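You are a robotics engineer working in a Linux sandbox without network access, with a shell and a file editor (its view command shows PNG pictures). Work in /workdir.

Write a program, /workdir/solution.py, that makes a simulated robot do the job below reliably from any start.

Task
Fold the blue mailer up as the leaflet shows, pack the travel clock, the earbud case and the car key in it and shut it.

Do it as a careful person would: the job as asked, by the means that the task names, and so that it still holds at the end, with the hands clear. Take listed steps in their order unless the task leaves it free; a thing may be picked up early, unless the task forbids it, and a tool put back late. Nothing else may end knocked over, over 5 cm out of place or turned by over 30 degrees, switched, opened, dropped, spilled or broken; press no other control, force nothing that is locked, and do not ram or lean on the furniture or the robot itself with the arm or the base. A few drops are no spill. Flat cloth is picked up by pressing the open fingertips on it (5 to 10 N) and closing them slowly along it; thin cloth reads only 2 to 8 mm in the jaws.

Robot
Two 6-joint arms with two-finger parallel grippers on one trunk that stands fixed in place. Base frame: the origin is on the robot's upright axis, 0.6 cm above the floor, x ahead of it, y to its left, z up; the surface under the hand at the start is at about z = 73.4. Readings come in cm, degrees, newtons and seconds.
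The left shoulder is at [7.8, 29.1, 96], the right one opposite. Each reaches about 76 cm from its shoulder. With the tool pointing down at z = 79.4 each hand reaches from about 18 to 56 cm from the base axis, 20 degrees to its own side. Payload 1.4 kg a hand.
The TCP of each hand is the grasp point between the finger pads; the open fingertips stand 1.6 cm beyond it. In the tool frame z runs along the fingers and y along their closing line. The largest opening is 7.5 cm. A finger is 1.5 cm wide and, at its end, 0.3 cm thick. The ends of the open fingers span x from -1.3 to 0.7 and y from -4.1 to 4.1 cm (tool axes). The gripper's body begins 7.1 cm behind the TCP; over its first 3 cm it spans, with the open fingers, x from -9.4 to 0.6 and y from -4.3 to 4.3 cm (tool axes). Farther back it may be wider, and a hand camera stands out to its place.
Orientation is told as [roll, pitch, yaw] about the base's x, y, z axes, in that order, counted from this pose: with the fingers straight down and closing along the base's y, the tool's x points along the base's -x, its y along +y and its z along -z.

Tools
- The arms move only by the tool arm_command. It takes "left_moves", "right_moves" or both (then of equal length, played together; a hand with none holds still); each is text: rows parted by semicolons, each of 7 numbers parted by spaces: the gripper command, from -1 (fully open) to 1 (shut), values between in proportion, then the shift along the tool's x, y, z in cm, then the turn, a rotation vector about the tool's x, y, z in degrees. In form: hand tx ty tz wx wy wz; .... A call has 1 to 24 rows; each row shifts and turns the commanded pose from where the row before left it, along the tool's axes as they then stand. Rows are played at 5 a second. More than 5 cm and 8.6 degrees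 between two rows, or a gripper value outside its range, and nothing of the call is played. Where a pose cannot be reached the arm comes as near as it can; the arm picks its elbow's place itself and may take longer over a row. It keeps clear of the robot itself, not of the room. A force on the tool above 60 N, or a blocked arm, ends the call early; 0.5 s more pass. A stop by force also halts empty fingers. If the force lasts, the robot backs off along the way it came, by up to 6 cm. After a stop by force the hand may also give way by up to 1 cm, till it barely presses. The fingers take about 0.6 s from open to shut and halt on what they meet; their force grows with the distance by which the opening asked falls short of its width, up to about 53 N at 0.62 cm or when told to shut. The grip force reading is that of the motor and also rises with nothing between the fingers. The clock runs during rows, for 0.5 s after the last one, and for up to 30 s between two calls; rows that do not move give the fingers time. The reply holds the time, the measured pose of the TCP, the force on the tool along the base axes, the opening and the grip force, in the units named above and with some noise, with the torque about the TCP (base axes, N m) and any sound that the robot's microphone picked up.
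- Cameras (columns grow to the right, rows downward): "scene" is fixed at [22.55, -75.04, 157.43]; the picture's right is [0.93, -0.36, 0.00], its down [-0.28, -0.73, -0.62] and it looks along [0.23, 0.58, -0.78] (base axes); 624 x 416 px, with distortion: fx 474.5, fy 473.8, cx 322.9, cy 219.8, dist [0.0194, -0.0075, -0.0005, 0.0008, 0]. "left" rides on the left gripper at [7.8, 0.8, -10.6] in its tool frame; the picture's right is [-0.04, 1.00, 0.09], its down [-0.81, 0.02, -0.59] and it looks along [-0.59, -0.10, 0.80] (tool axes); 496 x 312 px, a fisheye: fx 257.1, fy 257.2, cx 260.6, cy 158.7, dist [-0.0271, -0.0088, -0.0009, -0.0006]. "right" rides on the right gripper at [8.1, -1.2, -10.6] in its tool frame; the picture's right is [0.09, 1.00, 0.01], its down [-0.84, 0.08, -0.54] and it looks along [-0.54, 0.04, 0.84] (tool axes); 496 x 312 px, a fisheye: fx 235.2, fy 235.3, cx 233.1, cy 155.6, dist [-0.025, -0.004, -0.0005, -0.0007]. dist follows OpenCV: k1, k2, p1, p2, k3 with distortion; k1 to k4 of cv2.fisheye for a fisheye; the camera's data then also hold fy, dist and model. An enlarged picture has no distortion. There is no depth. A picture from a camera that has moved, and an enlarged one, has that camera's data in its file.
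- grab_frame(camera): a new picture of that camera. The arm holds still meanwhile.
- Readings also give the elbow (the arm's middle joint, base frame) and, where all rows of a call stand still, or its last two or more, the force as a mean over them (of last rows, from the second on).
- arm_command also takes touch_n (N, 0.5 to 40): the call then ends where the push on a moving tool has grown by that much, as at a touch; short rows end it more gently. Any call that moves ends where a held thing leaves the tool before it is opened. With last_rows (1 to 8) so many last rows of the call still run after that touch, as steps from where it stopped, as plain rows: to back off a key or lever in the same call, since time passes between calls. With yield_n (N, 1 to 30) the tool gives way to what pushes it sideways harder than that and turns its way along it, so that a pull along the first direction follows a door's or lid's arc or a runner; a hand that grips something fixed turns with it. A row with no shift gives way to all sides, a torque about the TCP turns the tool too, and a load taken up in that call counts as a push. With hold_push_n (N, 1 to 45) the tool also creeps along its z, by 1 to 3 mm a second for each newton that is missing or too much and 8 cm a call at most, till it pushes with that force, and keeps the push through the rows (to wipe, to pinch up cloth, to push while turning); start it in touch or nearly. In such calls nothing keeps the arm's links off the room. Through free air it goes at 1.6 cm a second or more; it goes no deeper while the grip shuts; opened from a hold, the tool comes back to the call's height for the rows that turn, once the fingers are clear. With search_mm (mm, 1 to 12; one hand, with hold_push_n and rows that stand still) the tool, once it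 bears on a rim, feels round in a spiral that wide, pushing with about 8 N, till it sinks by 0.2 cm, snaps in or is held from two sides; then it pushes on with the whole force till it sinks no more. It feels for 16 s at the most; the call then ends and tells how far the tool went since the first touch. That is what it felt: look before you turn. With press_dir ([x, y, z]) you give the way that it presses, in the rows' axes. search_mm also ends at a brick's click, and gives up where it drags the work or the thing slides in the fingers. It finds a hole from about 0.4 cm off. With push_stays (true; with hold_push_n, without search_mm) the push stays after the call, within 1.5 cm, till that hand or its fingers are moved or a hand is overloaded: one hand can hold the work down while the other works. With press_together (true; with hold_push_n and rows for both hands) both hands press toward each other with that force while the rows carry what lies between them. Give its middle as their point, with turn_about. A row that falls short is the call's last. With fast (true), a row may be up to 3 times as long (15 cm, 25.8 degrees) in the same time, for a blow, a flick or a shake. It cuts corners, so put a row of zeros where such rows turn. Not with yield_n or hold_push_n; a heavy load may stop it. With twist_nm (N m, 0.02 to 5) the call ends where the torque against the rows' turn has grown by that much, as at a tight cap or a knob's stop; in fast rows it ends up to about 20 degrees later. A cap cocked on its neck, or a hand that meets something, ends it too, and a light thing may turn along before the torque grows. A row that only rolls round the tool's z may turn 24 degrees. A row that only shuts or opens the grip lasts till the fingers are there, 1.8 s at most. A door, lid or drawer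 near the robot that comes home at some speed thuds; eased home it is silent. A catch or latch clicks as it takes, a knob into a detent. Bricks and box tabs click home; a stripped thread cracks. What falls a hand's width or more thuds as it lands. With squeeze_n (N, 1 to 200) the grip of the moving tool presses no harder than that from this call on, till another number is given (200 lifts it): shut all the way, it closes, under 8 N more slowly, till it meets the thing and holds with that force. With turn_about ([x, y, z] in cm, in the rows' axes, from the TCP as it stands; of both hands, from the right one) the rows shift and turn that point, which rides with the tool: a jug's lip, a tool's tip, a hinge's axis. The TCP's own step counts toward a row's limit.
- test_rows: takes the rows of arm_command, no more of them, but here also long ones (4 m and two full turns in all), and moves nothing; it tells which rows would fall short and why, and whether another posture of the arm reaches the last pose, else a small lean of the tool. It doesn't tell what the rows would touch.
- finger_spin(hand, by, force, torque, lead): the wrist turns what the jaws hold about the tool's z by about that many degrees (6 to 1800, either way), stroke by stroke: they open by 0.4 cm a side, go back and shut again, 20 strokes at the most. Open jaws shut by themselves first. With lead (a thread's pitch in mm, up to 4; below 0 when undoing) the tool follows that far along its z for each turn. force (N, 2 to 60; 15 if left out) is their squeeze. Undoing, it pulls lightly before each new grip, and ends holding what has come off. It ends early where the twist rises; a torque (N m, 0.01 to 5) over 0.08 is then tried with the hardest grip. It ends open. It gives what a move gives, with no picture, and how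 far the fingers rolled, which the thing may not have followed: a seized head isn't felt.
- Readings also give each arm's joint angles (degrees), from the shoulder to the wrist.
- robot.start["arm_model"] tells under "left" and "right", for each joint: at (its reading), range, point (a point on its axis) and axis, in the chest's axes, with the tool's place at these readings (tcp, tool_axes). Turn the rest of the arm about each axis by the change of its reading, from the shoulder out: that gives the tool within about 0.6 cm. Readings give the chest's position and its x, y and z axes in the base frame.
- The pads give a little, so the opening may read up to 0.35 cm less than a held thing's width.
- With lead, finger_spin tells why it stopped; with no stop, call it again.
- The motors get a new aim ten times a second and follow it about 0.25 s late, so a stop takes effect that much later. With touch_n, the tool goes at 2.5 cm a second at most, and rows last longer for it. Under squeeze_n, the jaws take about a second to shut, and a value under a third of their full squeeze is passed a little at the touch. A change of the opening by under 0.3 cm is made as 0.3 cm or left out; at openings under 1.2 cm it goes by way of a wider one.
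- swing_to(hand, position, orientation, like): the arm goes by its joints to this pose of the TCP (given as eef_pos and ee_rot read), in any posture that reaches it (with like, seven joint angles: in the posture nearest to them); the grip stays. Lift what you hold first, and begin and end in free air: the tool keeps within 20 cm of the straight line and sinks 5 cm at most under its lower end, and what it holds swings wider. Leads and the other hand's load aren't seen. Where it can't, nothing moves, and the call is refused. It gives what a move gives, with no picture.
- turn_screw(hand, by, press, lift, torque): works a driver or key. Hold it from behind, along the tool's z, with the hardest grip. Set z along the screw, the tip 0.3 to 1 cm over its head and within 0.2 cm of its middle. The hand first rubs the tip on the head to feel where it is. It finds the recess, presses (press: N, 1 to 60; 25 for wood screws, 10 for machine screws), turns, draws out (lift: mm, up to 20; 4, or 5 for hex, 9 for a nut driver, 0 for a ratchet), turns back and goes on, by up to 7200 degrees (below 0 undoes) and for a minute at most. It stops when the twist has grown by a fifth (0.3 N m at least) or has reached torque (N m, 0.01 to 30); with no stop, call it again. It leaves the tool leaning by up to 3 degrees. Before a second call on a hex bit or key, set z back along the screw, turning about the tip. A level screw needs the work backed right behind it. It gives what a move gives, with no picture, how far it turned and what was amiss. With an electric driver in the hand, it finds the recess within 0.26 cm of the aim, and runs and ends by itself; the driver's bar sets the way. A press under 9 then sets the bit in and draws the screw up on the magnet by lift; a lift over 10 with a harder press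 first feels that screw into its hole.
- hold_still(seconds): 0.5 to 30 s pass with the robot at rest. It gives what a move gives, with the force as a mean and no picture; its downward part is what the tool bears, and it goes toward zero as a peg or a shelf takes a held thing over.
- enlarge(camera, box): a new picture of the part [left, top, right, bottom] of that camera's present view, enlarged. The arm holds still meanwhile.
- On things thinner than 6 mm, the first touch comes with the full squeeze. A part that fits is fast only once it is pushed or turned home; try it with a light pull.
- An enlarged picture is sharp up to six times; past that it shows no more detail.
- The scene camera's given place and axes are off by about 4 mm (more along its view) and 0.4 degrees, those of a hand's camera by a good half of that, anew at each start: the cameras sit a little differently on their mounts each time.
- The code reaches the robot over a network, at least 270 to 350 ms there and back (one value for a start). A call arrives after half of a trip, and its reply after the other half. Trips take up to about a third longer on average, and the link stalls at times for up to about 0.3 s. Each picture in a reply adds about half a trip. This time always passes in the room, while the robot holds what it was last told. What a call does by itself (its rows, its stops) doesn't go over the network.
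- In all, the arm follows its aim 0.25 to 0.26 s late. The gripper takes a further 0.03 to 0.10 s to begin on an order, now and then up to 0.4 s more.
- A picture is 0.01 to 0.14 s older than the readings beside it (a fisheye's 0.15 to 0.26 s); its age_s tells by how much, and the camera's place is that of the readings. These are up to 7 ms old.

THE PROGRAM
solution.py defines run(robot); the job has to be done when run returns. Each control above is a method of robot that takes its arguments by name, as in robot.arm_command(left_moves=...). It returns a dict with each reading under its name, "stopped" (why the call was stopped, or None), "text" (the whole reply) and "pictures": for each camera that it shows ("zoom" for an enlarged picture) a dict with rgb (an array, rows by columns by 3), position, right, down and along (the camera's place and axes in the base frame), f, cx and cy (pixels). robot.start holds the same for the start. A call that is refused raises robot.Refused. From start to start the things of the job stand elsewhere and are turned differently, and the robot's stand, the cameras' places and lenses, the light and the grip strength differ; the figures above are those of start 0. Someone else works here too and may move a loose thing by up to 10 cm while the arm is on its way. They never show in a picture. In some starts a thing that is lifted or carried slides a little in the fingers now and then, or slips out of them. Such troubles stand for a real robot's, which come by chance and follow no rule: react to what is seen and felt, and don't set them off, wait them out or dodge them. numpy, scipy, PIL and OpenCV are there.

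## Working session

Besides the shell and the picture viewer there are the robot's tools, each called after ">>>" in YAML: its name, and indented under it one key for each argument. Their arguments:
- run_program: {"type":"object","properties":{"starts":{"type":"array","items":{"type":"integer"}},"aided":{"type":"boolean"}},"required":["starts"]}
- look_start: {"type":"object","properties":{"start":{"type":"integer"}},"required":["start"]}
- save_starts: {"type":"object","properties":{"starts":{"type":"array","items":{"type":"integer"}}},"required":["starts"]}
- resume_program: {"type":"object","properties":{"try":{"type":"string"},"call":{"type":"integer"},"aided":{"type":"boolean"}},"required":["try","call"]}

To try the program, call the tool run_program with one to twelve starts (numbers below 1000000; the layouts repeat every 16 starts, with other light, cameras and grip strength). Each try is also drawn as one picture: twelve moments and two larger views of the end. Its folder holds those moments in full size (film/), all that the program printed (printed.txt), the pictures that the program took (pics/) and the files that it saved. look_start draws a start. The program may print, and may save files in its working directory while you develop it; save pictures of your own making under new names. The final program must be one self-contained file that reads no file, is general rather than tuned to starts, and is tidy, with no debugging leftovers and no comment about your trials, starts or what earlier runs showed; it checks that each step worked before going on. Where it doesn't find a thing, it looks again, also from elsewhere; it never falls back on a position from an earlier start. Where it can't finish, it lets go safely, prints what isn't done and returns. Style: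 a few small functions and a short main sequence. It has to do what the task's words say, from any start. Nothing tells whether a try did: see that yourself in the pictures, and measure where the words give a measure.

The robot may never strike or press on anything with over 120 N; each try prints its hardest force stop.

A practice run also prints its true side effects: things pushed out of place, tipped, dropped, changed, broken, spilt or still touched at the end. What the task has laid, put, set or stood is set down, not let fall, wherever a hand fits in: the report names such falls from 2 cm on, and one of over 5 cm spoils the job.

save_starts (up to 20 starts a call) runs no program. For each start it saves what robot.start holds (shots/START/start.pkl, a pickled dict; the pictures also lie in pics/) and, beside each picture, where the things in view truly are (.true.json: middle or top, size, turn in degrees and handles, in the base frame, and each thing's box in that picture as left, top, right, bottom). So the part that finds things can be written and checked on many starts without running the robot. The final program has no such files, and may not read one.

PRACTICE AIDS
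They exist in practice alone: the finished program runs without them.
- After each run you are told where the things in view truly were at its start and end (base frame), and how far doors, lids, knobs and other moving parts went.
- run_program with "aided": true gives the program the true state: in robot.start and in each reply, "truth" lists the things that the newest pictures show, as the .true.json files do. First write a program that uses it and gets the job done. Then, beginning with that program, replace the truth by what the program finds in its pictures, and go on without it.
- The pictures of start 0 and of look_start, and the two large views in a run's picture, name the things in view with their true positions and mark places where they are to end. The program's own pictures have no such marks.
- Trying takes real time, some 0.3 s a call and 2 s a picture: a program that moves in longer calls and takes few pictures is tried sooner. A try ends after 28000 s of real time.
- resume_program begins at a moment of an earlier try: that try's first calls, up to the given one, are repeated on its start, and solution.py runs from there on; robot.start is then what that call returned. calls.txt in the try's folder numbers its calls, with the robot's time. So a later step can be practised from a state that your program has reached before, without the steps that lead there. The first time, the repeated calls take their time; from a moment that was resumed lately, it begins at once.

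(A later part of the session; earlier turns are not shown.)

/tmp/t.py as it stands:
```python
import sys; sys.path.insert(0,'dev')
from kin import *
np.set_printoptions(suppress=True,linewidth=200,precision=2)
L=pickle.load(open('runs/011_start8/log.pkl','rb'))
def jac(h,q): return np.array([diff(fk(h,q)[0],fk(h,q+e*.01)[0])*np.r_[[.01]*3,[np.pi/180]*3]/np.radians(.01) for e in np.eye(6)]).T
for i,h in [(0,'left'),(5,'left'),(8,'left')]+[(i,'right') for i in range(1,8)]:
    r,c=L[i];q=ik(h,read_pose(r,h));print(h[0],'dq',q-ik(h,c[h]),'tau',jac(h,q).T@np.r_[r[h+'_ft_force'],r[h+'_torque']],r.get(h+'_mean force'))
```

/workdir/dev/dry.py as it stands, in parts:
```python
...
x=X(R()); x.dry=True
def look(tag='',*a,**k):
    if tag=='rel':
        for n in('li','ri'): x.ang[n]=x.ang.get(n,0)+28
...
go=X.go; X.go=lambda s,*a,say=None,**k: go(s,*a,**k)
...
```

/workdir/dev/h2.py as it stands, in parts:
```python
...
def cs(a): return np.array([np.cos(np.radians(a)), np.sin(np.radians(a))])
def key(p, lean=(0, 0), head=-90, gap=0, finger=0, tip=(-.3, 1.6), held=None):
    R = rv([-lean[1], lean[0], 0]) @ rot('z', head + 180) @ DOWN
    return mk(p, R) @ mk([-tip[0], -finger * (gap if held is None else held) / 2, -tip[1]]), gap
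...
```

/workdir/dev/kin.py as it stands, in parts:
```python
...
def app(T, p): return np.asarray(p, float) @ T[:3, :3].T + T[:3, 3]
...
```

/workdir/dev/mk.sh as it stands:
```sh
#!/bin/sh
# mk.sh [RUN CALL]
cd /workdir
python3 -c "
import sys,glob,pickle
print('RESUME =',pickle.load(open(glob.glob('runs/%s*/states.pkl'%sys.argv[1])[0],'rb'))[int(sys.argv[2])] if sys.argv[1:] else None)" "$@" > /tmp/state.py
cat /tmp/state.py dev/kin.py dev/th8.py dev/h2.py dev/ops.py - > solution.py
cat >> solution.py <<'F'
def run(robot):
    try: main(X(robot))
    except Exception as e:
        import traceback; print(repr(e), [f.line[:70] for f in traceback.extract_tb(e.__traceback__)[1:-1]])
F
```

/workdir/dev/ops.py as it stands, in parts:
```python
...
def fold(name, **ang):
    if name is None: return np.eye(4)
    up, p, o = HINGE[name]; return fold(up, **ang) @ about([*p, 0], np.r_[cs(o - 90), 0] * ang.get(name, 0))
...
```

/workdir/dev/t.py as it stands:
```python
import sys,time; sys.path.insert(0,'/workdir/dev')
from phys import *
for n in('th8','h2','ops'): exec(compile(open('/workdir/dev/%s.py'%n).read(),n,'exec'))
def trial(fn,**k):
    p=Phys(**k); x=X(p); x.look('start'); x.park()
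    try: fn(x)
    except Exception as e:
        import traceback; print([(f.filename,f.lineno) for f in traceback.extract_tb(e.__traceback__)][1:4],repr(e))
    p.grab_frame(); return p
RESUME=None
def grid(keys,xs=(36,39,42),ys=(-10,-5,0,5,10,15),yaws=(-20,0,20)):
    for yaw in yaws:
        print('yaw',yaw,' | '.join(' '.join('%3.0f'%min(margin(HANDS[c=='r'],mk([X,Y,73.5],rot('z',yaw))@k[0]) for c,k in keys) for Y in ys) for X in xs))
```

```bash
cd /workdir && cat dev/ops.py
```

```text
HINGE = {'F': (None, (0, -5.9), -90), 'B': (None, (0, 5.9), 90), 'lid': ('B', (0, 12.21), 90), 'flap': ('lid', (0, 23.67), 90)}
for n, m, o in (('l', -1, 180), ('r', 1, 0)):
    HINGE.update({n + 'fe': ('F', (9.48 * m, -9), o), n + 'be': ('B', (9.48 * m, 9), o), n + 'o': (None, (9.83 * m, 0), o), n + 't': (n + 'o', (16.12 * m, 0), o), n + 'i': (n + 't', (16.82 * m, 0), o), n + 'w': ('lid', (8.69 * m, 19), o)})
def fold(name, **ang):
    if name is None: return np.eye(4)
    up, p, o = HINGE[name]; return fold(up, **ang) @ about([*p, 0], np.r_[cs(o - 90), 0] * ang.get(name, 0))
def on(T, k): return (T @ k[0],) + tuple(k[1:])
def hold(x, c, p, lean, head, F=20):
    x.go(**{c: [key([*p, z], lean, head) for z in (9, 2, 1, .5)] + [key([*p, .15], lean, head) + ([0, 0, -f],) for f in np.linspace(0, F, 4)]}, wait=1, say='hold'); x.look('held')
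    return lambda: x.go(**{c: [key([*p, z], lean, head) for z in (0, 0, 1, 9)]})
def lift(x, c, hinge, out, length, head, top=60, lean=7, gap=4, push=8, ft=5):
    d = cs(out); f = -1 if cs(head - 90) @ d < 0 else 1; before = dict(x.ang)
    k = lambda r, z, Fr=0, Fz=0: key([*(hinge + r * d), z], lean * d, head, gap, f) + ([*Fr * d, Fz],)
    x.go(**{c: [k(length + .4, 10), k(length + .4, 1)]}, wait=1)
    x.go(**{c: [k(length + .4, -.15, 0, -7)] * 2 + [k(length, -.15, -push, -z) for z in np.linspace(7, 4, 4)]}, step=.5, wait=1, say='edge')
    x.go(**{c: [k(*(length * cs(a) - [0, .15]), *(-push * cs(a) + ft * min(1, a / 30) * cs(a + 90))) for a in np.linspace(0, top, 9)]}, say='top'); x.look('top')
    x.go(**{c: [k(*(length + 2.5) * cs(top - 20)), k(length + 2, 9)]}); x.look('rel')
    assert max(x.ang[n] - before.get(n, 0) for n in x.ang) > 10
def gripF(f, r=2.5, gap=0, e=None, dv=0, m=0, psi=-26, dz=0): return on(mk([0, dv - 5.9 - r * cs(f)[0], dz + r * cs(f)[1]], rot('x', 90 - (f if e is None else e))) @ mk([-2, 0, 0], rot('y', psi)), key([0, 0, 0], (0, 0), 180, gap)) + ([0, 0, 0, -m, 0, 0],)
def front_wall(x, top=148, shift=-8):
    off = hold(x, 'l', (-3, -1.5), (-5, 28), 180); lift(x, 'r', np.array([-3, -5.9]), -90, 6.29, 180, top=65)
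    f = x.ang['F']; grip = gripF
    x.go(r=[grip(40, 11, 3, 45), grip(f + 2, 8, 3, 33), grip(f + 3, 5, 3, 33), grip(f + 4, 2.5, 2, 33), grip(f + 4, 2.5, 0, 33)], step=1.2, wait=3, say='grip'); x.look('grip')
    off(); x.go(l=key([-3, 24, 12], (0, 10), 180))
    x.go(r=[grip(a, dv=shift * (a - 33) / 27) for a in np.linspace(33, 60, 9)], wait=3, say='up'); x.look('up')
    for a0, a1 in ((60, 90), (90, 120), (120, top), (top, 120), (120, 80)):
        x.go(r=[grip(a) for a in np.linspace(a0, a1, 6)], wait=3, say=a1); x.look()
def carry(x, k, goal, c='r'):
    m = FLIP if x.flip else np.eye(4)
    if x.flip: goal = MIR @ goal @ FLIP
    x.go(**{c: [on(m @ inv(x.M) @ interp(x.M, goal, s) @ m, k) for s in np.linspace(0, 1, 9)[1:]]}, step=2, turn=5, wait=1, say='carry'); x.M = goal; x.look('carried')
def gripL(b, l, e, r=2.5, gap=0, f=None): return key([-1, *([5.9, 0] + 6.31 * cs(b) + 11.46 * cs(b + l) + r * cs(e if f is None else f))], (-5, 90 - e), 185, gap)
def take_flap(x):
    x.go(l=key([-3, 36, 12], (0, 15), 180, 4))
    if x.real: off = hold(x, 'r', (-3, 20), (-12, -26), 180); lift(x, 'l', np.array([-3, 23.67]), 90, 5.76, 180, top=65)
    f = x.ang['flap']; g = lambda f, r, gap, e: gripL(0, 0, e, r, gap, f)
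    x.go(l=[g(60, 16, 3, 60), g(40, 11, 3, 45), g(f + 2, 7.5, 3, 33), g(f + 3, 5, 3, 33), g(f + 4, 2.5, 2, 33), g(f + 4, 2.5, 0, 33)], step=1.2, wait=3, say='grip'); x.look('grip')
    if x.real: off()
def back_wall(x):
    off = hold(x, 'r', (-3, 1), (-5, -28), 180, F=14)
    for b0, b1 in ((0, 25), (25, 60), (60, 105)):
        x.go(l=[gripL(b, 0, 33 + .6 * b) for b in np.linspace(b0, b1, 7)], step=2, say=b1); x.look()
    off(); x.go(r=key([-3, -28, 12], (0, -28), 180)); x.look('off')
    x.go(l=[gripL(b, 0, 98) for b in np.linspace(105, 148, 7)], step=2, say='top'); x.look()
def back_wall(x):
    hold(x, 'r', (-3, .5), (-5, -28), 180, F=14)
    for b0, b1 in ((0, 25), (25, 60), (60, 95)):
        x.go(l=[gripL(b, 0, 33 + .35 * b) + ([0, *(1.3 * cs(b + 90) - b / 14 * cs(b))],) for b in np.linspace(b0, b1, 7)], step=2, say=b1); x.look()
    x.go(r=[key([-3, v, z], (-5, -28), 180) for v, z in ((.5, 0), (.5, 1), (-3, 8), (-25, 12))]); x.look('off')
    x.go(l=[on(mk([0, (b - 95) / 12, 0]), gripL(b, 0, b * .8 - 12)) + ([0, -max(0, 115 - b) / 10, -3 - max(0, 115 - b) / 5],) for b in np.linspace(95, 146, 9)], step=2, say='top'); x.look()
def back_wall(x):
    off = hold(x, 'r', (-3, 1.5), (-5, -16), 180, F=16)
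    x.go(l=[gripL(b, 0, 33 + .35 * b) + ([0, *(1.3 * cs(b + 90))],) for b in np.linspace(0, 62, 9)], step=2, say='B'); x.look()
    x.go(l=[gripL(b, 0, 33 + .35 * b) for b in (50, 40, 30, 22)]); off(); x.look('rest'); G = lambda *a: gripF(*a, psi=-8)
    x.go(r=[G(78, 10, 4), G(78, 2.5, 4), G(78)], wait=3, say='grip'); x.go(r=[G(a) for a in (65, 55, 45)]); x.look('F')
    for b0, b1 in ((62, 110), (110, 146)):
        x.go(l=[gripL(b, 0, 28 + .45 * b) + ([0, *(1.3 * cs(b + 90) - [0, 4])],) for b in np.linspace(b0, b1, 7)], step=2, say=b1); x.look()
    return G
def back_wall(x, held=False):
    if not held: hold(x, 'r', (-3, 1.5), (-5, -16), 180, F=16)
    for b0, b1 in ((0, 40), (40, 95)):
        x.go(l=[gripL(b, 0, 33 + .45 * b) + ([0, *(1.3 * cs(b + 90) + 6 * cs(b))],) for b in np.linspace(b0, b1, 9)], step=2, say='B'); x.look()
    x.go(l=[on(mk([0, 0, .5]), gripL(b, 0, 33 + .45 * b)) for b in (85, 70, 60, 48)])
    x.go(r=[key([-3, 1.5, z], (-5, -16), 180) for z in (0, 0, 1, 9)]); x.look('rest'); G = lambda *a: gripF(*a, psi=-8)
    x.go(r=[G(78, 10, 4), G(78, 2.5, 4), G(78)], wait=3, say='grip'); x.go(r=[G(a) for a in (65, 55)]); x.look('F')
    for b0, b1, dv in ((50, 110, 7), (110, 135, 3), (135, 148, 0)):
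        S = np.linspace(0, 1, 20); sh = lambda s, z: mk([0, s * dv, z]); B = b0 + S * (b1 - b0)
        x.go(l=[on(sh(s, 1.2), gripL(b, 0, 33 + .5 * b)) + ([0, *(1.3 * cs(b + 90))],) for s, b in zip(S, B)], r=[on(sh(s, .2), G(np.interp(b, [110, 140], [55, 42]))) for s, b in zip(S, B)], step=4, say=b1); x.look()
    x.go(l=[on(mk([0, 0, .8]), gripL(b, 0, 33 + .5 * b)) for b in np.linspace(140, 80, 7)]); x.look('back')
    x.go(r=[G(a) for a in (55, 65, 78)], l=[gripL(80, 0, 73, 2.5, 6)] * 3 + [gripL(80, 0, 73, 9, 6)]); x.look('free')
    return G
def ang(x, n): return x.ang.get(n if not x.flip or n in ('F', 'B', 'lid', 'flap') else 'lr'[n[0] == 'l'] + n[1:], 0)
def ear(x, back, top=145):
    n, w, m = ('rbe', 'B', 1) if back else ('rfe', 'F', -1)
    def k(a, off=0, up=0):
        p = app(fold(n, **{w: ang(x, w), n: a}), [13.9, m * 7.6, -.55 - off]); I = lambda *v: np.interp(a, [0, 90, 140], v)
        return key(p + [.4 * up, 0, up], (I(27, 25, 25), I(8, 0, 0)) if back else (I(5, 12, 28), I(-28, -18, 0)), I(-90, -125, -170) if back else -170)
    x.go(r=[k(0, 1.5, 14), k(0, 1.5)], wait=1); x.look('at')
    x.go(r=[k(a) for a in np.linspace(0, 90, 8)], say='90'); x.look()
    x.go(r=[k(a) for a in np.linspace(90, top, 6)], wait=1, say='top'); x.look()
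    x.go(r=[k(a) for a in np.linspace(top, 90, 4)] + [k(75), k(75, 0, 10)]); x.look(n)
def gripI(o, e, r=2.5, gap=0, f=None): return on(mk([0, -1.5, 0]) @ mk(np.insert([9.83, 0] + 6.99 * cs(o) + r * cs(e if f is None else f), 1, 0), rot('y', 90 - e)), key([0, 0, 0], (0, -12), -90, gap))
def raise_side(x):
    f = ang(x, 'ri'); g = lambda f, r, gap, e: gripI(0, e, r, gap, f)
    x.go(r=[g(60, 16, 3, 60), g(40, 11, 3, 45), g(f + 2, 8, 3, 33), g(f + 3, 5, 3, 33), g(f + 4, 2.5, 2, 33), g(f + 4, 2.5, 0, 33)], step=1.5, wait=3, say='grip'); x.look('grip')
    x.go(r=[gripI(2, e) for e in np.linspace(33, 110, 9)], say='i'); x.look()
    x.go(r=[gripI(o, 110) for o in np.linspace(0, 90, 9)], say='o'); x.look()
    x.go(r=[gripI(o, 110) for o in (70, 55)] + [gripI(55, 110, 2.5, 4)] * 2 + [gripI(55, 110, 9, 4)]); x.look('free')
def roll(x):
    o0, i0 = ang(x, 'ro'), ang(x, 'ri') + ang(x, 'rt')
    def k(o, t, i, off=0, gap=None):
        p = app(fold('ri', ro=o, rt=t, ri=i), [21.1, -.5, -.25 - off]); return key(p, (0, -25), -90, min(6, 10.1 - p[0]) if gap is None else gap, 1)
    x.go(r=[on(mk([0, 0, 6]), k(o0, 0, i0, 2, 6)), k(o0, 0, i0, 2, 6)]); x.look('at')
    x.go(r=[k(o0 + (90 - o0) * s, 0, i0 + (90 - i0) * s, 0, 6) for s in np.linspace(0, 1, 7)], say='180'); x.look()
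    x.go(r=[k(90, 45 * s, 90) for s in np.linspace(0, 1, 5)], say='225'); x.look()
    x.go(r=[k(90, 45 + 30 * s, 90 + 13 * s) for s in np.linspace(0, 1, 7)], wait=2, say='268'); x.look()
    x.go(r=key([9.48, -.5, 2.2], (0, -25), -90, 0), wait=3, say='shut'); x.look()
def nudge(x, w, top=90):
    a0 = ang(x, w)
    k = (lambda a, up=0: key(app(fold('F', F=a), [6, -10.5, -.45]) + [0, 0, up], (15, -15), -170)) if w == 'F' else (lambda a, up=0: key(app(fold('B', B=a), [7, 10.5, -.45]) + [1.5 * up, 0, .5 * up], (50, 8), -175))
    x.go(r=[k(a0 - 15, 9), k(a0 - 15)] + [k(a) for a in np.linspace(a0, top, 5)], wait=1, say='nudge'); x.look()
    x.go(r=[k(a) for a in np.linspace(top, 55, 5)] + [k(55, 9)]); x.look('nudged')
def unhold(x, c='l', p=(-3, 0), lean=(-22, -15), head=-135): x.go(**{c: [key([*p, z], lean, head) for z in (0, 0, 1, 13)]})
def kear(z, gap, F=0): return key([10.4, 0, z], (25, 0), 180, gap, tip=(-3.2, -.25)) + ([0, 0, -F],)
def press_ears(x):
    x.go(r=[kear(14, 7.5), kear(7.5, 7.5)], wait=1)
    x.go(r=[kear(6.4, 7.5, 2)], step=.5, wait=1, say='on'); x.look('on')
    x.go(r=[kear(z, g, 4) for z, g in ((6.3, 6.5), (6.15, 5.5), (5.9, 4.5), (5.6, 3.5), (5.3, 2.7))], step=.5, wait=2, say='drawn'); x.look('drawn')
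HB = ((-2, -3), (-8, -42), 180)
def back_wall(x, top=118):
    hold(x, 'r', *HB, F=13)
    for b0, b1 in ((0, 40), (40, 90), (90, top)):
        x.go(l=[gripL(b, 0, 33 + .47 * b) + ([0, *(1.3 * cs(b + 90) + np.interp(b, [30, 90], [5, 2]) * cs(b))],) for b in np.linspace(b0, b1, 9)], step=2, say='B'); x.look()
    x.go(l=[on(mk([0, 0, .5]), gripL(b, 0, 50 + .3 * b)) for b in np.linspace(top - 8, 62, 6)] + [gripL(62, 0, 70, 2.5, 6)] * 3 + [gripL(62, 0, 70, 9, 6)]); x.look('free')
def press_back(x):
    k = lambda a, F=0, back=0: on(mk([0, back, .4 * back]), key(app(fold('B', B=a), [-2, 11.2, -.3]), (-5, np.interp(a, [55, 135], [62, 8])), 180)) + ([0, -.2 * F, -F],)
    x.go(l=[key([-2, 29, 23], (-5, 40), 180), k(45, 0, 17), k(45)]); x.look('at')
    x.go(l=[k(a) for a in np.linspace(55, 132, 10)], wait=1, say=132); x.look()
    x.go(r=[key([-2, v, z], (-8, l), 180) for v, z, l in ((-3, 0, -42), (-3, 1, -42), (-9, 4, -45), (-18, 6, -45))]); x.look('out')
    for a, F in ((143, 6), (150, 16), (157, 22), (163, 25)):
        x.go(l=[k(a, F)], step=.3, wait=1, say=a); x.look()
    x.go(l=[k(a) for a in np.linspace(145, 65, 12)] + [k(65, 0, 8)]); x.look('rest')
def front_wall(x):
    f = x.ang['F']; grip = gripF
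    x.go(r=[grip(40, 11, 3, 45), grip(f + 2, 8, 3, 33), grip(f + 3, 5, 3, 33), grip(f + 4, 2.5, 2, 33), grip(f + 4, 2.5, 0, 33)], step=1.2, wait=3, say='grip'); x.look('grip')
    x.go(l=key([-10, 30, 14], (0, 20), 180))
    x.go(r=[grip(a, dz=.3) for a in np.linspace(33, 97, 12)], wait=1, say='up'); x.look('up')
    x.go(r=[grip(a, dz=.3) for a in np.linspace(90, 55, 5)])
    carry(x, grip(55, dz=.3), mk([39, -1, x.z], rot('z', -35)))
    x.go(r=[grip(52, 2.5, 4)] * 3 + [grip(52, 10, 4)]); x.go(r=key([26, 0, 14], (15, 0), -110), M=mk([36, 0, x.z], rot('z', -90))); x.look('free')
def holdF(f, r=3, gap=0, dz=.2, F=0): return on(mk([0, -5.9 - r * cs(f)[0], dz + r * cs(f)[1]], rot('x', 90 - f)) @ mk([-6, 0, 0], rot('y', -30)), key([0, 0, 0], (0, 0), 180, gap)) + ([0, 0, -F],)
def turn_front(x):
    f = x.ang['F'] + 3
    x.go(l=[key([-22, -5, 18], (-10, -10), 180, 4), holdF(f + 10, 13, 4), holdF(f, 9, 4), holdF(f, 3, 4), holdF(f)], wait=3, say='grip'); x.look('grip')
    x.go(l=[holdF(a) for a in np.linspace(f, 82, 5)])
    carry(x, holdF(82), mk([39, 0, x.z], rot('z', -90)), 'l')
def front_wall(x):
    f = x.ang['F']; grip = lambda *a, **k: gripF(*a, psi=-12, **k)
    x.go(r=[grip(40, 11, 3, 45), grip(f + 2, 8, 3, 33), grip(f + 3, 5, 3, 33), grip(f + 4, 2.5, 2, 33), grip(f + 4, 2.5, 0, 33)], step=1.2, wait=3, say='grip'); x.look('grip')
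    x.go(l=key([-10, 30, 14], (0, 20), 180))
    x.go(r=[grip(a, dz=.3) for a in np.linspace(33, 100, 12)], wait=1, say='up'); x.look('up')
    x.go(r=[grip(a, dz=.3) for a in np.linspace(90, 55, 5)])
    carry(x, grip(55, dz=.3), mk([43, -1, x.z], rot('z', -45)))
    x.go(r=[grip(52, 2.5, 4)] * 3 + [grip(52, 10, 4)]); x.go(r=key([26, 0, 14], (15, 0), -110), M=mk([36, 0, x.z], rot('z', -90))); x.look('free')
def holdF(f, r=3, gap=0, dz=.2, F=0): return on(mk([0, -5.9 - r * cs(f)[0], dz + r * cs(f)[1]], rot('x', 90 - f)) @ mk([-5, 0, 0], rot('y', -22)), key([0, 0, 0], (0, 0), 180, gap)) + ([0, 0, -F],)
def turn_front(x):
    f = x.ang['F'] + 3
    x.go(l=[key([-16, -8, 19], (-10, -20), 180, 4), holdF(f + 10, 13, 4), holdF(f, 9, 4), holdF(f, 3, 4), holdF(f)], wait=3, say='grip'); x.look('grip')
    x.go(l=[holdF(a) for a in np.linspace(f, 82, 5)])
    carry(x, holdF(82), mk([39, 0, x.z], rot('z', -90)), 'l')
def ear(x, back, top=152):
    n, w, m = ('rbe', 'B', 1) if back else ('rfe', 'F', -1); a0 = ang(x, n)
    def k(a, off=0, up=0):
        p = app(fold(n, **{w: 87, n: a}), [13.9, m * 8.9, -.5 - off]); I = lambda *v: np.interp(a, [-40, 0, 90, 140], v)
        return key(p + [up, 0, .6 * up], (I(38, 38, 33, 30), I(5, 0, -12, -20)) if back else (30, I(-10, -10, -10, 0)), -165)
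    x.go(r=[on(mk([0, 2.3 * m, 0]), k(a0, 0, up)) for up in (10, 0)], wait=1); x.look('at')
    x.go(r=[k(a) for a in np.linspace(a0, 90, 10)], say='90'); x.look()
    x.go(r=[k(a) for a in np.linspace(90, top, 6)], wait=1, say='top'); x.look()
    x.go(r=[k(a) for a in np.linspace(top, 90, 4)] + [k(75), k(75, 0, 8)]); x.look(n)
def gripI(o, e, r=2.5, gap=0, f=None): return on(mk([0, -1.5, 0]) @ mk(np.insert([9.83, 0] + 6.99 * cs(o) + r * cs(e if f is None else f), 1, 0), rot('y', 90 - e)), key([0, 0, 0], (0, -15), -90, gap))
def raise_side(x):
    f = ang(x, 'ri'); g = lambda f, r, gap, e: gripI(0, e, r, gap, f); e = max(33, f)
    x.go(r=[g(60, 16, 3, 60), g(f + 10, 11, 3, e + 12), g(f + 2, 8, 3, e), g(f + 3, 5, 3, e), g(f + 4, 2.5, 2, e), g(f + 4, 2.5, 0, e)], step=1.5, wait=3, say='grip'); x.look('grip')
    x.go(r=[gripI(o, e + (85 - e) * o / 85) for o in np.linspace(0, 85, 9)], say='o'); x.look()
    x.go(r=[gripI(o, 80) for o in (65, 45)] + [gripI(45, 80, 2.5, 4)] * 2 + [gripI(45, 80, 9, 4)]); x.look('free')
def nudge(x):
    k = lambda a, out=0: key(app(fold('B', B=a), [12.3, 19.3, -.4]) + [out, 0, 0], (55, 0), -170)
    x.go(r=[k(100, 6), k(65, 5), k(65)] + [k(a) for a in (75, 85, 93)], wait=1, say='nudge'); x.look()
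    x.go(r=[k(82), k(82, 5), k(100, 7)]); x.look('nudged')
def holdF2(f, r=3, gap=0, dz=0, F=0): return on(mk([0, -5.9 - r * cs(f)[0], dz + r * cs(f)[1]], rot('x', 90 - f)) @ mk([-6, 0, 0], rot('y', -36)), key([0, 0, 0], (0, 0), 180, gap)) + ([0, 0, -F],)
EARS = {1: [(-37, 62, 10, -70), (0, 62, 5, -75), (45, 50, -10, -90), (90, 38, -35, -105), (130, 25, -45, -95)], 0: [(0, 15, -28, -160), (45, 30, -20, -130), (90, 30, -15, -135), (120, 30, 0, -165), (150, 35, 3, -170)]}
def ear(x, back, top=152):
    n, w, m = ('rbe', 'B', 1) if back else ('rfe', 'F', -1); a0 = ang(x, n); E = np.array(EARS[back])
    def k(a, off=0, up=0):
        p = app(fold(n, **{w: 87, n: a}), [13.9, m * 8.9, -.5 - off]); lu, lv, hd = [np.interp(a, E[:, 0], c) for c in E.T[1:]]
        return key(p + [up, 0, .6 * up], (lu, lv), hd)
    x.go(r=[k(a0, 1.5, 6), k(a0, 1.5)], wait=1); x.look('at')
    x.go(r=[k(a) for a in np.linspace(a0, 90, 10)], say='90'); x.look()
    x.go(r=[k(a) for a in np.linspace(90, top, 6)], wait=1, say='top'); x.look()
    x.go(r=[k(a) for a in np.linspace(top, 90, 4)] + [k(75), k(75, 0, 8)]); x.look(n)
def holdF2(f, r=3, gap=0, dz=0, F=0, e=None): return on(mk([0, -5.9 - r * cs(f)[0], dz + r * cs(f)[1]], rot('x', 90 - (e or f))) @ mk([-6, 0, 0], rot('y', -36)), key([0, 0, 0], (0, 0), 180, gap)) + ([0, 0, -F],)
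EARS[1][:2] = [(-37, 60, 4, -70), (0, 60, 2, -75)]
def nudge(x):
    k = lambda a, out=0: key(app(fold('B', B=a), [12.3, 19.3, -.4]) + [out, 0, 0], (45, -8), -90)
    x.go(r=[k(100, 6), k(68, 5), k(68)] + [k(a) for a in (75, 85, 91)], wait=1, say='nudge'); x.look()
    x.go(r=[k(82), k(82, 5), k(100, 7), key([22, 0, 17], (15, -20), -90)]); x.look('nudged')
def roll(x):
    o0, i0 = ang(x, 'ro'), ang(x, 'ri') + ang(x, 'rt')
    def k(o, t, i, off=0, gap=None):
        p = app(fold('ri', ro=o, rt=t, ri=i), [21.1, -1.5, -.3 - off]); return key(p, (np.interp(o + t + i, [50, 150], [55, 0]), -28), -90, min(6, 10.1 - p[0]) if gap is None else gap, 1)
    x.go(r=[on(mk([5, 0, 5]), k(o0, 0, i0, 2, 0)), k(o0, 0, i0, 2, 0)]); x.look('at')
    x.go(r=[k(o0 + (90 - o0) * min(1, 1.7 * s), 0, i0 + (90 - i0) * s, 0, 6 * s) for s in np.linspace(0, 1, 9)], say='180'); x.look()
    x.go(r=[k(90, 45 * s, 90) for s in np.linspace(0, 1, 5)], say='225'); x.look()
    x.go(r=[k(90, 45 + 30 * s, 90 + 13 * s) for s in np.linspace(0, 1, 7)], wait=2, say='268'); x.look()
    x.go(r=key([9.48, -1.5, 2.2], (0, -28), -90, 0), wait=3, say='shut'); x.look()
def roll(x, at=False):
    o0, i0 = ang(x, 'ro'), ang(x, 'ri') + ang(x, 'rt')
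    def k(o, t, i, r, lean, gap=None, off=0):
        p = app(fold('ri', ro=o, rt=t, ri=i), [16.82 + r, -1.5, -.3 - off]); return key(p, (lean, -28), -90, min(6, 11 - p[0]) if gap is None else gap, 1)
    if not at: x.go(r=[on(mk([5, 0, 5]), k(o0, 0, i0, 3, 55, 0, 2)), k(o0, 0, i0, 3, 55, 0, 2)]); x.look('at')
    x.go(r=[k(o0 + (90 - o0) * s, 0, i0, 3 - 1.8 * s, 55 - 35 * s, 0) for s in np.linspace(0, 1, 7)], say='up'); x.look()
    x.go(r=[k(90, 92 * s, min(42, i0 + 80 * s), 1.2 + .6 * s * s, 20 - 20 * s, 0) + (np.insert(-9 * cs(30 + 100 * s), 1, 0),) for s in np.linspace(0, 1, 10)], wait=1, say='t'); x.look()
    x.go(r=[k(90, 90, 42 + 18 * s, 2 + 2 * s, 0) for s in np.linspace(0, 1, 5)], say='240'); x.look()
    x.go(r=[k(90, 90, 60 + 25 * s, 4, 0) for s in np.linspace(0, 1, 7)], wait=2, say='268'); x.look()
    x.go(r=key([9.48, -1.5, 2.2], (0, -28), -90, 0), wait=3, say='shut'); x.look()
    x.go(r=[key([9.48, -1.5, 2.2], (0, -28), -90, 4)] * 3); x.look('open')
```

```bash
cd /workdir && cat dev/kin.py dev/th8.py dev/dry.py; cat /tmp/m.py
```

```text
import numpy as np, pickle, cv2
from scipy.spatial.transform import Rotation as Rot
from scipy.optimize import least_squares
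HANDS = ('left', 'right')
DOWN = np.diag([-1., 1, -1])
MIR = np.diag([1., -1, 1, 1])
LO = np.array([-148, -88, 22, -88, 2, -118.]); HI = np.array([173, 118, 175, 88, 178, 118.])
def mk(p, R=np.eye(3)):
    T = np.eye(4); T[:3, :3] = R; T[:3, 3] = p; return T
def rv(w): return cv2.Rodrigues(np.radians(np.asarray(w, float)))[0]
def vr(R): return Rot.from_matrix(R).as_rotvec(degrees=True)
def rot(ax, d): return Rot.from_euler(ax, d, degrees=True).as_matrix()
def about(p, w):
    R = rv(w); return mk(p - R @ np.asarray(p, float), R)
def inv(T): return np.linalg.inv(T)
def unit(v): return np.asarray(v, float) / np.linalg.norm(v)
def app(T, p): return np.asarray(p, float) @ T[:3, :3].T + T[:3, 3]
def read_pose(r, h): return mk(r[h + '_eef_pos'], rot('xyz', r[h + '_ee_rot']) @ DOWN)
def ik(h, T):
    if h == 'right': T = MIR @ T @ MIR
    x, z = T[:3, 0], T[:3, 2]
    w = T[:3, 3] - 16.63 * z - 4.39 * x - [6, 30, 96]
    a = np.arctan2(w[1], w[0]); out = np.array([np.cos(a), np.sin(a), 0]); side = np.array([-out[1], out[0], 0])
    pitch = np.arctan2(z @ out, z[2]) % (2 * np.pi)
    ax5 = -out * np.cos(pitch) + [0, 0, np.sin(pitch)]
    r, up = w @ out - 2 - 7.4 * np.sin(pitch), w[2] - 7.4 * np.cos(pitch)
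    c = (r * r + up * up - 26.4 ** 2 - 25.22 ** 2) / (2 * 26.4 * 25.22)
    bend = np.arccos(np.clip(c, -1, 1)) - max(c - 1, 0)
    q2 = np.arctan2(r, up) - np.arctan2(25.22 * np.sin(bend), 26.4 + 25.22 * np.cos(bend)); q3 = bend + np.arctan2(6, 24.5)
    return np.degrees([-a, q2, q3, pitch - q2 - q3, np.arccos(np.clip(-z @ side, -1, 1)), np.arctan2(-ax5 @ T[:3, 1], -ax5 @ x)])
def margin(h, T):
    q = ik(h, T); return min((q - LO).min(), (HI - q).min())
REST = np.array([0, 0, 90, 90, 90, 0.])
AXES = np.array([[0, 0, -1], [0, 1, 0], [0, 1, 0], [0, 1, 0], [1, 0, 0], [0, 0, 1.]])
PIV = np.array([[6, 30, 96], [8, 30, 96], [8, 30, 122.4], [32.5, 30, 128.4], [32.5, 30, 121], [32.5, 30, 121]])
MASS = [(0, (6, 30, 96)), (1.4, (8, 30, 109)), (1., (20, 30, 127)), (.45, (35, 30, 122)), (.4, (32.5, 30, 118)), (.6, (32, 30, 113))]
def fk(h, q):
    T = np.eye(4); ax = []; pv = []; cm = []
    for a, p, d, (m, c) in zip(AXES, PIV, q - REST, MASS):
        T = T @ about(p, a * d); ax.append(T[:3, :3] @ a); pv.append(app(T, p)); cm.append(m * np.r_[app(T, c), 1])
    cm = np.cumsum(np.array(cm)[::-1], 0)[::-1]; lever = cm[:, :3] - cm[:, 3:] * pv; ax = np.array(ax)
    load = .0981 * (lever[:, 0] * ax[:, 1] - lever[:, 1] * ax[:, 0])
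    T = T @ mk([28.11, 30, 104.37], DOWN)
    return (MIR @ T @ MIR if h == 'right' else T), load
def true_pose(h, T, th):
    q = ik(h, T); F, load = fk(h, q)
    return mk(th[12:15]) @ about([30, 0, 80], th[15:18]) @ fk(h, q + th[:6] + th[6:12] * load)[0] @ inv(F) @ T
def interp(A, B, s): return mk(A[:3, 3] + s * (B[:3, 3] - A[:3, 3]), A[:3, :3] @ rv(s * vr(A[:3, :3].T @ B[:3, :3])))
def diff(A, B): return np.r_[B[:3, 3] - A[:3, 3], vr(B[:3, :3] @ A[:3, :3].T)]
KP = np.array([206, 226, 257, 11, 11, 8.4])
def loaded(h, T, F, at=(-.3, 0, 1.6)):
    if not np.any(F): return T
    F = np.r_[F, 0, 0, 0][:6]; q = ik(h, T); A = fk(h, q)[0]; E = mk(at)
    J = np.array([diff(A @ E, fk(h, q + .1 * d)[0] @ E) for d in np.eye(6)]) * 10 * ([.573] * 3 + [1] * 3)
    return fk(h, q + np.degrees(J @ F / KP))[0] @ inv(A) @ T
def _balls():
    tool = [(-.3, 0, 1, .7), (-1.5, 0, -1.5, 2), (-2, 0, -4.5, 3), (-6.5, 0, -5.5, 3), (-1.5, 2.3, -7.6, 2.6), (-1.5, -2.3, -7.6, 2.6), (-7.4, 2.3, -7.8, 2.7), (-7.4, -2.3, -7.8, 2.7), (-4.4, 0, -11, 3.2), (3, .5, -12, 1), (8.4, 1, -11.7, 1.8)]
    B = [(5, 28.11 - x, 30 + y, 104.37 - z, r) for x, y, z, r in tool] + [(4, 32.5, 30, 121, 3.8), (3, 39.3, 30, 121, 4.), (3, 32.5, 30, 128.4, 4.2)]
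    return np.array(B + [(2, x, 30, 128.4, 3.6) for x in (12, 17, 22, 27)])
BALLS = _balls()
def balls(h, T):
    A = np.eye(4); L = []
    for a, p, d in zip(AXES, PIV, ik(h, T) - REST): A = A @ about(p, a * d); L.append(A)
    L = np.array(L)[BALLS[:, 0].astype(int)]
    return (np.einsum('nij,nj->ni', L[:, :3, :3], BALLS[:, 1:4]) + L[:, :3, 3]) * [1, 1 if h == 'left' else -1, 1]
def chest(P):
    a = np.linalg.norm(np.maximum(np.abs(P - [3, 0, 81.5]) - [14, 41, 3.5], 0), axis=1)
    b = np.hypot(np.maximum(np.hypot(P[:, 0] - 6, np.abs(P[:, 1]) - 30) - 5.5, 0), np.maximum(P[:, 2] - 100, 0))
    return (np.minimum(a, b) - BALLS[:, 4]).min()
def apart(P, Q): return (np.linalg.norm(P[:, None] - Q, axis=2) - BALLS[:, 4] - BALLS[:, 4:]).min()
TH={'left': [-0.647, 1.701, -1.911, 5.244, -0.149, 0.443, -0.0, 0.031, -0.001, 0.537, 0.412, 0.126, 1.315, -0.039, 0.278, -0.459, -1.577, -0.519, -0.181, 0.233, 0.208, -0.223, -0.029, -0.022], 'right': [-0.52, 0.116, 0.594, -2.825, -2.673, -0.147, -0.0, 0.095, -0.063, 0.259, 0.645, 0.315, -0.649, -0.223, 0.673, 0.312, -1.601, -0.366, -0.049, -0.13, -0.147, 0.005, -0.204, 0.008]}
# kinematics-only dry run of solution.py from its embedded state
import sys,os
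os.chdir('/tmp'); G={}; exec(compile(open('/workdir/solution.py').read(),'/workdir/solution.py','exec'),G); globals().update(G)
class R:
    start={}
    def hold_still(s,**k): pass
    def arm_command(s,**k):
        r={'text':'','stopped':None}
        for h in HANDS:
            T=x.cmd[h]; r.update({h+'_eef_pos':T[:3,3],h+'_ee_rot':Rot.from_matrix(T[:3,:3]@DOWN).as_euler('xyz',degrees=True),h+'_ft_force':0,h+'_torque':0,h+'_finger_gap':0,h+'_grip_force':0})
        return r
x=X(R()); x.dry=True
def look(tag='',*a,**k):
    if tag=='rel':
        for n in('li','ri'): x.ang[n]=x.ang.get(n,0)+28
X.look=staticmethod(look)
go=X.go; X.go=lambda s,*a,say=None,**k: go(s,*a,**k)
try: main(x); print('dry ok')
except Exception as e:
    import traceback; print(repr(e), [f.line[:90] for f in traceback.extract_tb(e.__traceback__)[1:-1]],[f.lineno for f in traceback.extract_tb(e.__traceback__)])
def main(x):
    k = lambda u, z, l, F=0: key([u, -1.5, z], (l, -28), -90, 0) + ([F, 0, 0],)
    x.go(r=[k(8, 4, -5), k(7.5, 2.2, -12)], step=.7, say='slide'); x.look()
    x.go(r=[k(8.3, 2, -12), k(8.8, 1.8, -12)], step=.3, wait=1, say='push'); x.look()
    x.go(r=[k(8.8, 1.6, -12, 5)], step=.3, wait=1, say='more'); x.look(); print(x.r['text'][-300:], [k for k in x.r if 'ound' in k])
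    x.go(r=[k(6.5, 2, -5), k(5, 4, 5), k(5, 12, 15)]); x.look('away', size=50, at=(8, 0, 3))
```

```bash
cd /workdir && ls runs/049_start8 runs/049_start8/pics runs/048_start8/pics; cat runs/048_start8/printed.txt; cat runs/049_start8/printed.txt; cat dev/mont.py; cat dev/opt.py
```

```text
runs/048_start8/pics:
166_zoom.json
166_zoom.png
169_zoom.json
169_zoom.png
171_zoom.json
171_zoom.png
173_zoom.json
173_zoom.png
175_zoom.json
175_zoom.png
177_zoom.json
177_zoom.png
179_zoom.json
179_zoom.png

runs/049_start8:
calls.txt
film
film.png
log.pkl
pics
printed.txt
solution.py
states.pkl

runs/049_start8/pics:
171_zoom.json
171_zoom.png
173_zoom.json
173_zoom.png
175_zoom.json
175_zoom.png
178_zoom.json
178_zoom.png
   up r tip [ 9.59 -1.21  8.53] lag [ 0.3  0.   0.3 -0.1 -1.   0.1] F [-0.4, -1.8, 1.4] T [0.0, -0.02, 0.03] gap 0.0 34.9
LOOK  [39.9  -0.24] 73.5 -90.5 tilt 0 rbe=89 rfe=89 ri=28 ro=88 rt=4 #131
   t r tip [ 8.89 -1.76  4.78] lag [ 1.8  2.1  0.5  5.5 -3.9 -0.3] F [0.6, 2.8, 6.1] T [0.12, -0.05, 0.02] gap 0.0 35.0
LOOK  [39.9  -0.24] 73.5 -90.6 tilt 0 ri=90 ro=89 rt=79 #133
   240 r tip [ 6.36 -0.57  3.89] lag [ 0.9  2.5  0.7  6.1 -1.6  0. ] F [-4.0, 6.5, 11.7] T [-0.41, 0.12, -0.2] gap 3.97 0.1
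LOOK  [40.08 -0.5 ] 73.5 -90.2 tilt 0 B=87 ri=72 rt=88 #135
   268 r tip [ 6.6  -0.46  3.41] lag [ 1.   3.   0.9  7.5 -1.8 -0. ] F [-3.1, 8.9, 12.9] T [-0.45, 0.13, -0.3] gap 2.4 0.1
LOOK  [40.08 -0.5 ] 73.5 -90.2 tilt 0 ri=68 rt=89 #137
   shut r tip [ 7.69 -0.52  2.95] lag [ 1.   1.7  0.6  4.6 -1.9 -0.2] F [-1.3, 1.8, 5.8] T [-0.1, 0.09, -0.08] gap 0.0 38.5
LOOK  [40.08 -0.5 ] 73.5 -90.2 tilt 0 ri=71 #139
LOOK open [40.18 -0.6 ] 73.5 -90.2 tilt 0 ri=67 rt=88 #141
   CLEAR chest 5.1 arms 0.9
   slide r tip [ 7.08 -1.26  2.17] lag [ 0.2  0.4 -0.1  1.2 -0.5  0.3] F [-0.7, -0.8, 2.9] T [0.02, 0.01, 0.03] gap 0.0 34.9
LOOK  [39.9  -0.24] 73.5 -90.6 tilt 0 B=87 ri=84 rt=76 #135
   CLEAR chest 6.1 arms 1.0
   push r tip [ 7.96 -1.21  1.71] lag [ 0.3  0.8 -0.1  1.5 -0.9 -0.3] F [0.4, 3.4, 1.5] T [0.03, -0.04, 0.0] gap 0.0 35.5
LOOK  [39.9  -0.24] 73.5 -90.6 tilt 0 ri=90 rt=79 #137
   CLEAR chest 5.5 arms 1.4
   more r tip [ 8.44 -1.34  1.64] lag [ 0.9  2.8 -0.2  7.5 -2.3 -0.4] F [-0.5, 7.5, 6.6] T [0.13, 0.0, 0.04] gap 0.0 35.2
LOOK  [39.9  -0.24] 73.5 -90.6 tilt 0 ri=94 rt=76 #139
KeyError('text') []
import sys,glob,numpy as np,cv2
from PIL import Image
run=sorted(glob.glob('/workdir/runs/%s*'%sys.argv[1]))[-1] if sys.argv[1]!='last' else sorted(glob.glob('/workdir/runs/*'))[-1]
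fs=sorted(glob.glob(run+'/pics/*%s.png'%sys.argv[2]));n=len(fs);fs=eval('fs[%s]'%sys.argv[3]) if ',' not in sys.argv[3] else [fs[int(i)] for i in sys.argv[3].split(',') if i]
cols=int(sys.argv[4]) if len(sys.argv)>4 else 3;w=int(sys.argv[5]) if len(sys.argv)>5 else 480;hh=w*2//3
ims=[]
for f in fs:
    im=np.array(Image.open(f).convert('RGB').resize((w,hh),Image.LANCZOS));im=(255*(im/255.)**.7).astype(np.uint8);cv2.putText(im,f.split('/')[-1][:-4],(3,14),0,.5,(255,255,0));ims.append(im)
while len(ims)%cols: ims.append(ims[0]*0)
Image.fromarray(np.vstack([np.hstack(ims[i:i+cols]) for i in range(0,len(ims),cols)])).save('/workdir/pics/a.png');print(run,n)
from t import *
import itertools
def _pts(poly,d=.8):
    poly=np.array(poly,float); P=[a+(b-a)*s for a,b in zip(poly,np.roll(poly,-1,0)) for s in np.arange(0,1,.5/max(.5,np.linalg.norm(b-a)))]
    lo,hi=poly.min(0),poly.max(0)
    P+=[(u,v) for u in np.arange(lo[0],hi[0],d) for v in np.arange(lo[1],hi[1],d) if cv2.pointPolygonTest(poly.astype('f4'),(u,v),True)>.3]
    return np.c_[P,np.zeros(len(P))]
PP={p[0]:_pts(p[4]) for p in PAN}
def cloud(ang): return np.vstack([app(fold(None if n=='base' else n,**ang),P) for n,P in PP.items()])
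from scipy.spatial import ConvexHull
FH=[ConvexHull(np.array(V,float)).equations for V in FING]
def tooldist(P,gap):
    Q=P.copy(); Q[:,1]=np.abs(Q[:,1])-gap/2
    d=np.min([(Q@E[:,:3].T+E[:,3]).max(1) for E in FH],0)
    return np.minimum(d,(np.abs(P-[-4.4,0,-7.6])-[5,4.3,1]).max(1))
def score(c,k,C,M,p,other=None,detail=False,near=2.):
    h=HANDS[c=='r']; W=M@k[0]; m=margin(h,W)
    if m<4 and not detail: return -9
    r=np.linalg.norm(C-p,axis=1); n=(r>near)&(r<17); d=tooldist(app(inv(k[0]),C[n]),k[1])-.15
    b=balls(h,W); bb=app(inv(M),b)
    v=dict(tool=(d/np.clip(r[n]/8,0,1)).min(),body=(np.linalg.norm(C[::2,None]-bb[8:14],axis=2)-BALLS[8:14,4]).min(),table=min(app(k[0],[(x,y,z) for x,z in((-9.4,-5.1),(-9.4,-8.6),(.6,-6.6),(9.5,-12)) for y in(-4.3,4.3)])[:,2].min(),(bb[8:,2]-BALLS[8:,4]).min()),margin=(m-4)/6,chest=chest(b)-1)
    if other is not None: v['arms']=apart(b,balls(HANDS[c!='r'],M@other[0]))-1
    return ' '.join('%s %.1f'%kv for kv in v.items()) if detail else min(v.values())
def best(c,frames,M,other=None,LU=range(-10,71,10),LV=range(-50,41,10),HD=range(-270,-29,20),cap=2.,w=.006,**kk):
    G=np.array(list(itertools.product(LU,LV,HD)),float); S=[]
    for p,ang in frames:
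        C=cloud(ang); S.append(np.minimum(cap,[score(c,key(p,g[:2],g[2],**kk),C,M,p,other) for g in G]))
    D=np.linalg.norm((G[:,None]-G)*[1,1,.5],axis=2); D=w*D+1e3*(D>35); V=S[0]; back=[]
    for s in S[1:]: A=V[None]-D; back.append(A.argmax(1)); V=A.max(1)+s
    i=[V.argmax()]
    for b in back[::-1]: i.append(b[i[-1]])
    for (p,ang),j in zip(frames,i[::-1]): print(np.round(p,1),G[j],score(c,key(p,G[j,:2],G[j,2],**kk),cloud(ang),M,p,other,True))
```

View /workdir/start0/pics/000_scene.png

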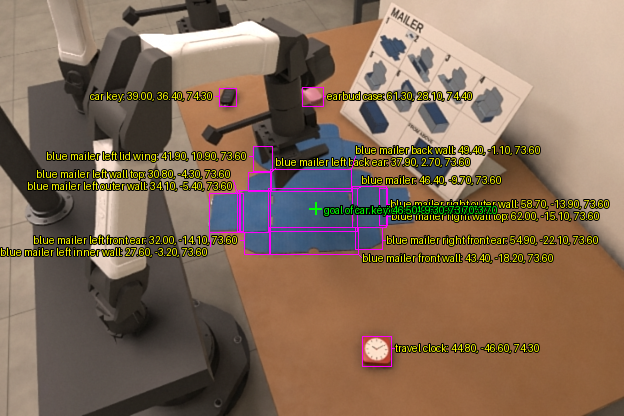

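```bash
cd /workdir && python3 dev/mont.py 049 zoom : 2 640
```

```text
/workdir/runs/049_start8 4
```

View /workdir/pics/a.png

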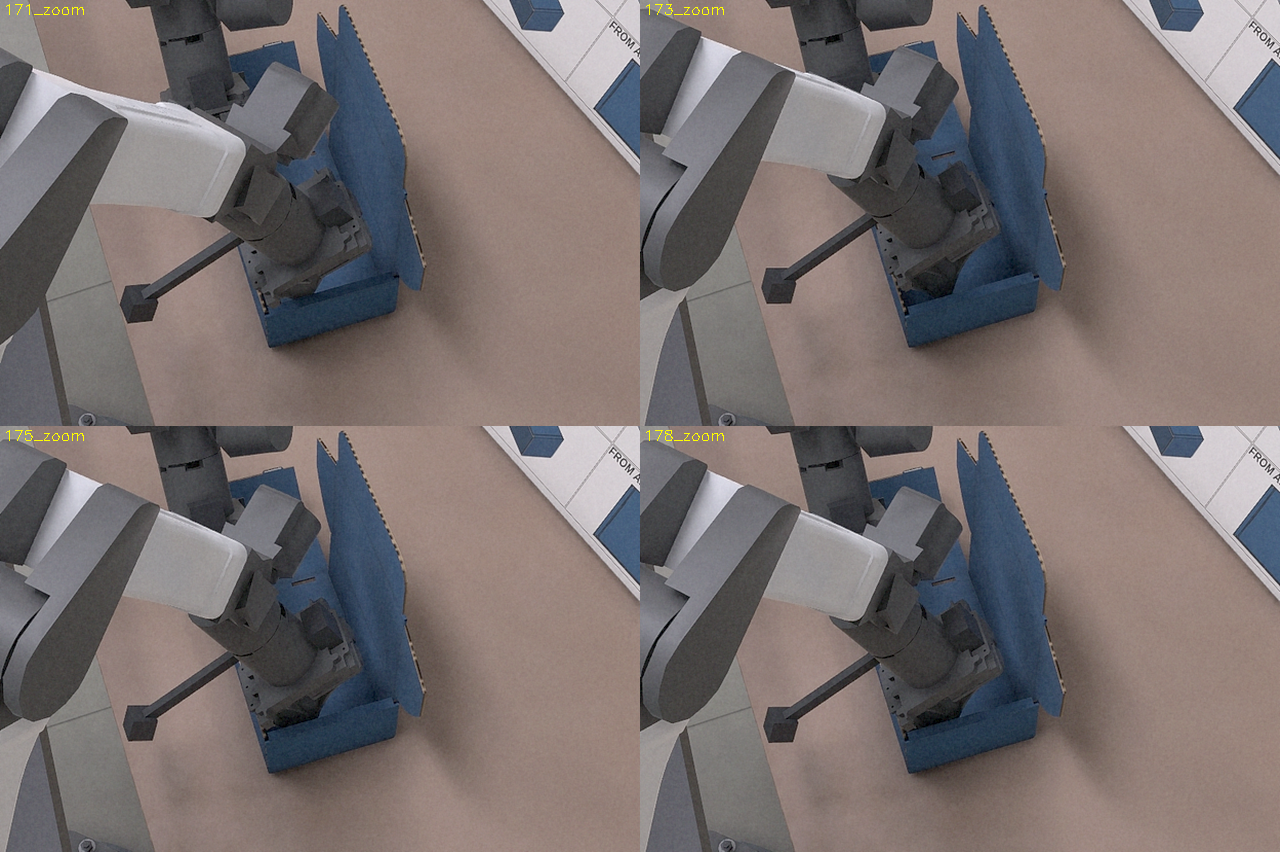

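```bash
cd /workdir/dev && cat > /tmp/m.py <<'E'
def main(x):
    def k(o, t, i, r, lean, gap=None, off=0):
        p = app(fold('ri', ro=o, rt=t, ri=i), [16.82 + r, -1.5, -.3 - off]); return key(p, (lean, -28), -90, gap, 1)
    i0 = 28
    x.go(r=[k(90, 0, i0, 1.2, 20, g) for g in (1, 2, 3, 4, 4)]); x.look('open')
    x.go(r=[k(90, 92 * s, min(42, i0 + 80 * s), 1.2 + .6 * s * s, 20 - 20 * s, 4) + (np.insert(-9 * cs(30 + 100 * s), 1, 0),) for s in np.linspace(0, 1, 10)], wait=1, say='t'); x.look()
    c = lambda u, z, g: key([u, -1.5, z], (0, -28), -90, g, 1)
    x.go(r=[c(8.6, 4, 4), c(8.3, 2.8, 4)], step=.7, say='down'); x.look()
    x.go(r=[c(8.3, 2.8, 2.4), c(8.8, 2.8, 1.4), c(9.48, 2.8, 0)], wait=3, say='shut'); x.look()
    x.go(r=[key([9.48, -1.5, 2.8], (0, -28), -90, 4)] * 4); x.look('open')
E
./mk.sh 048 131 < /tmp/m.py && python3 dry.py
```

```text
dry ok
```

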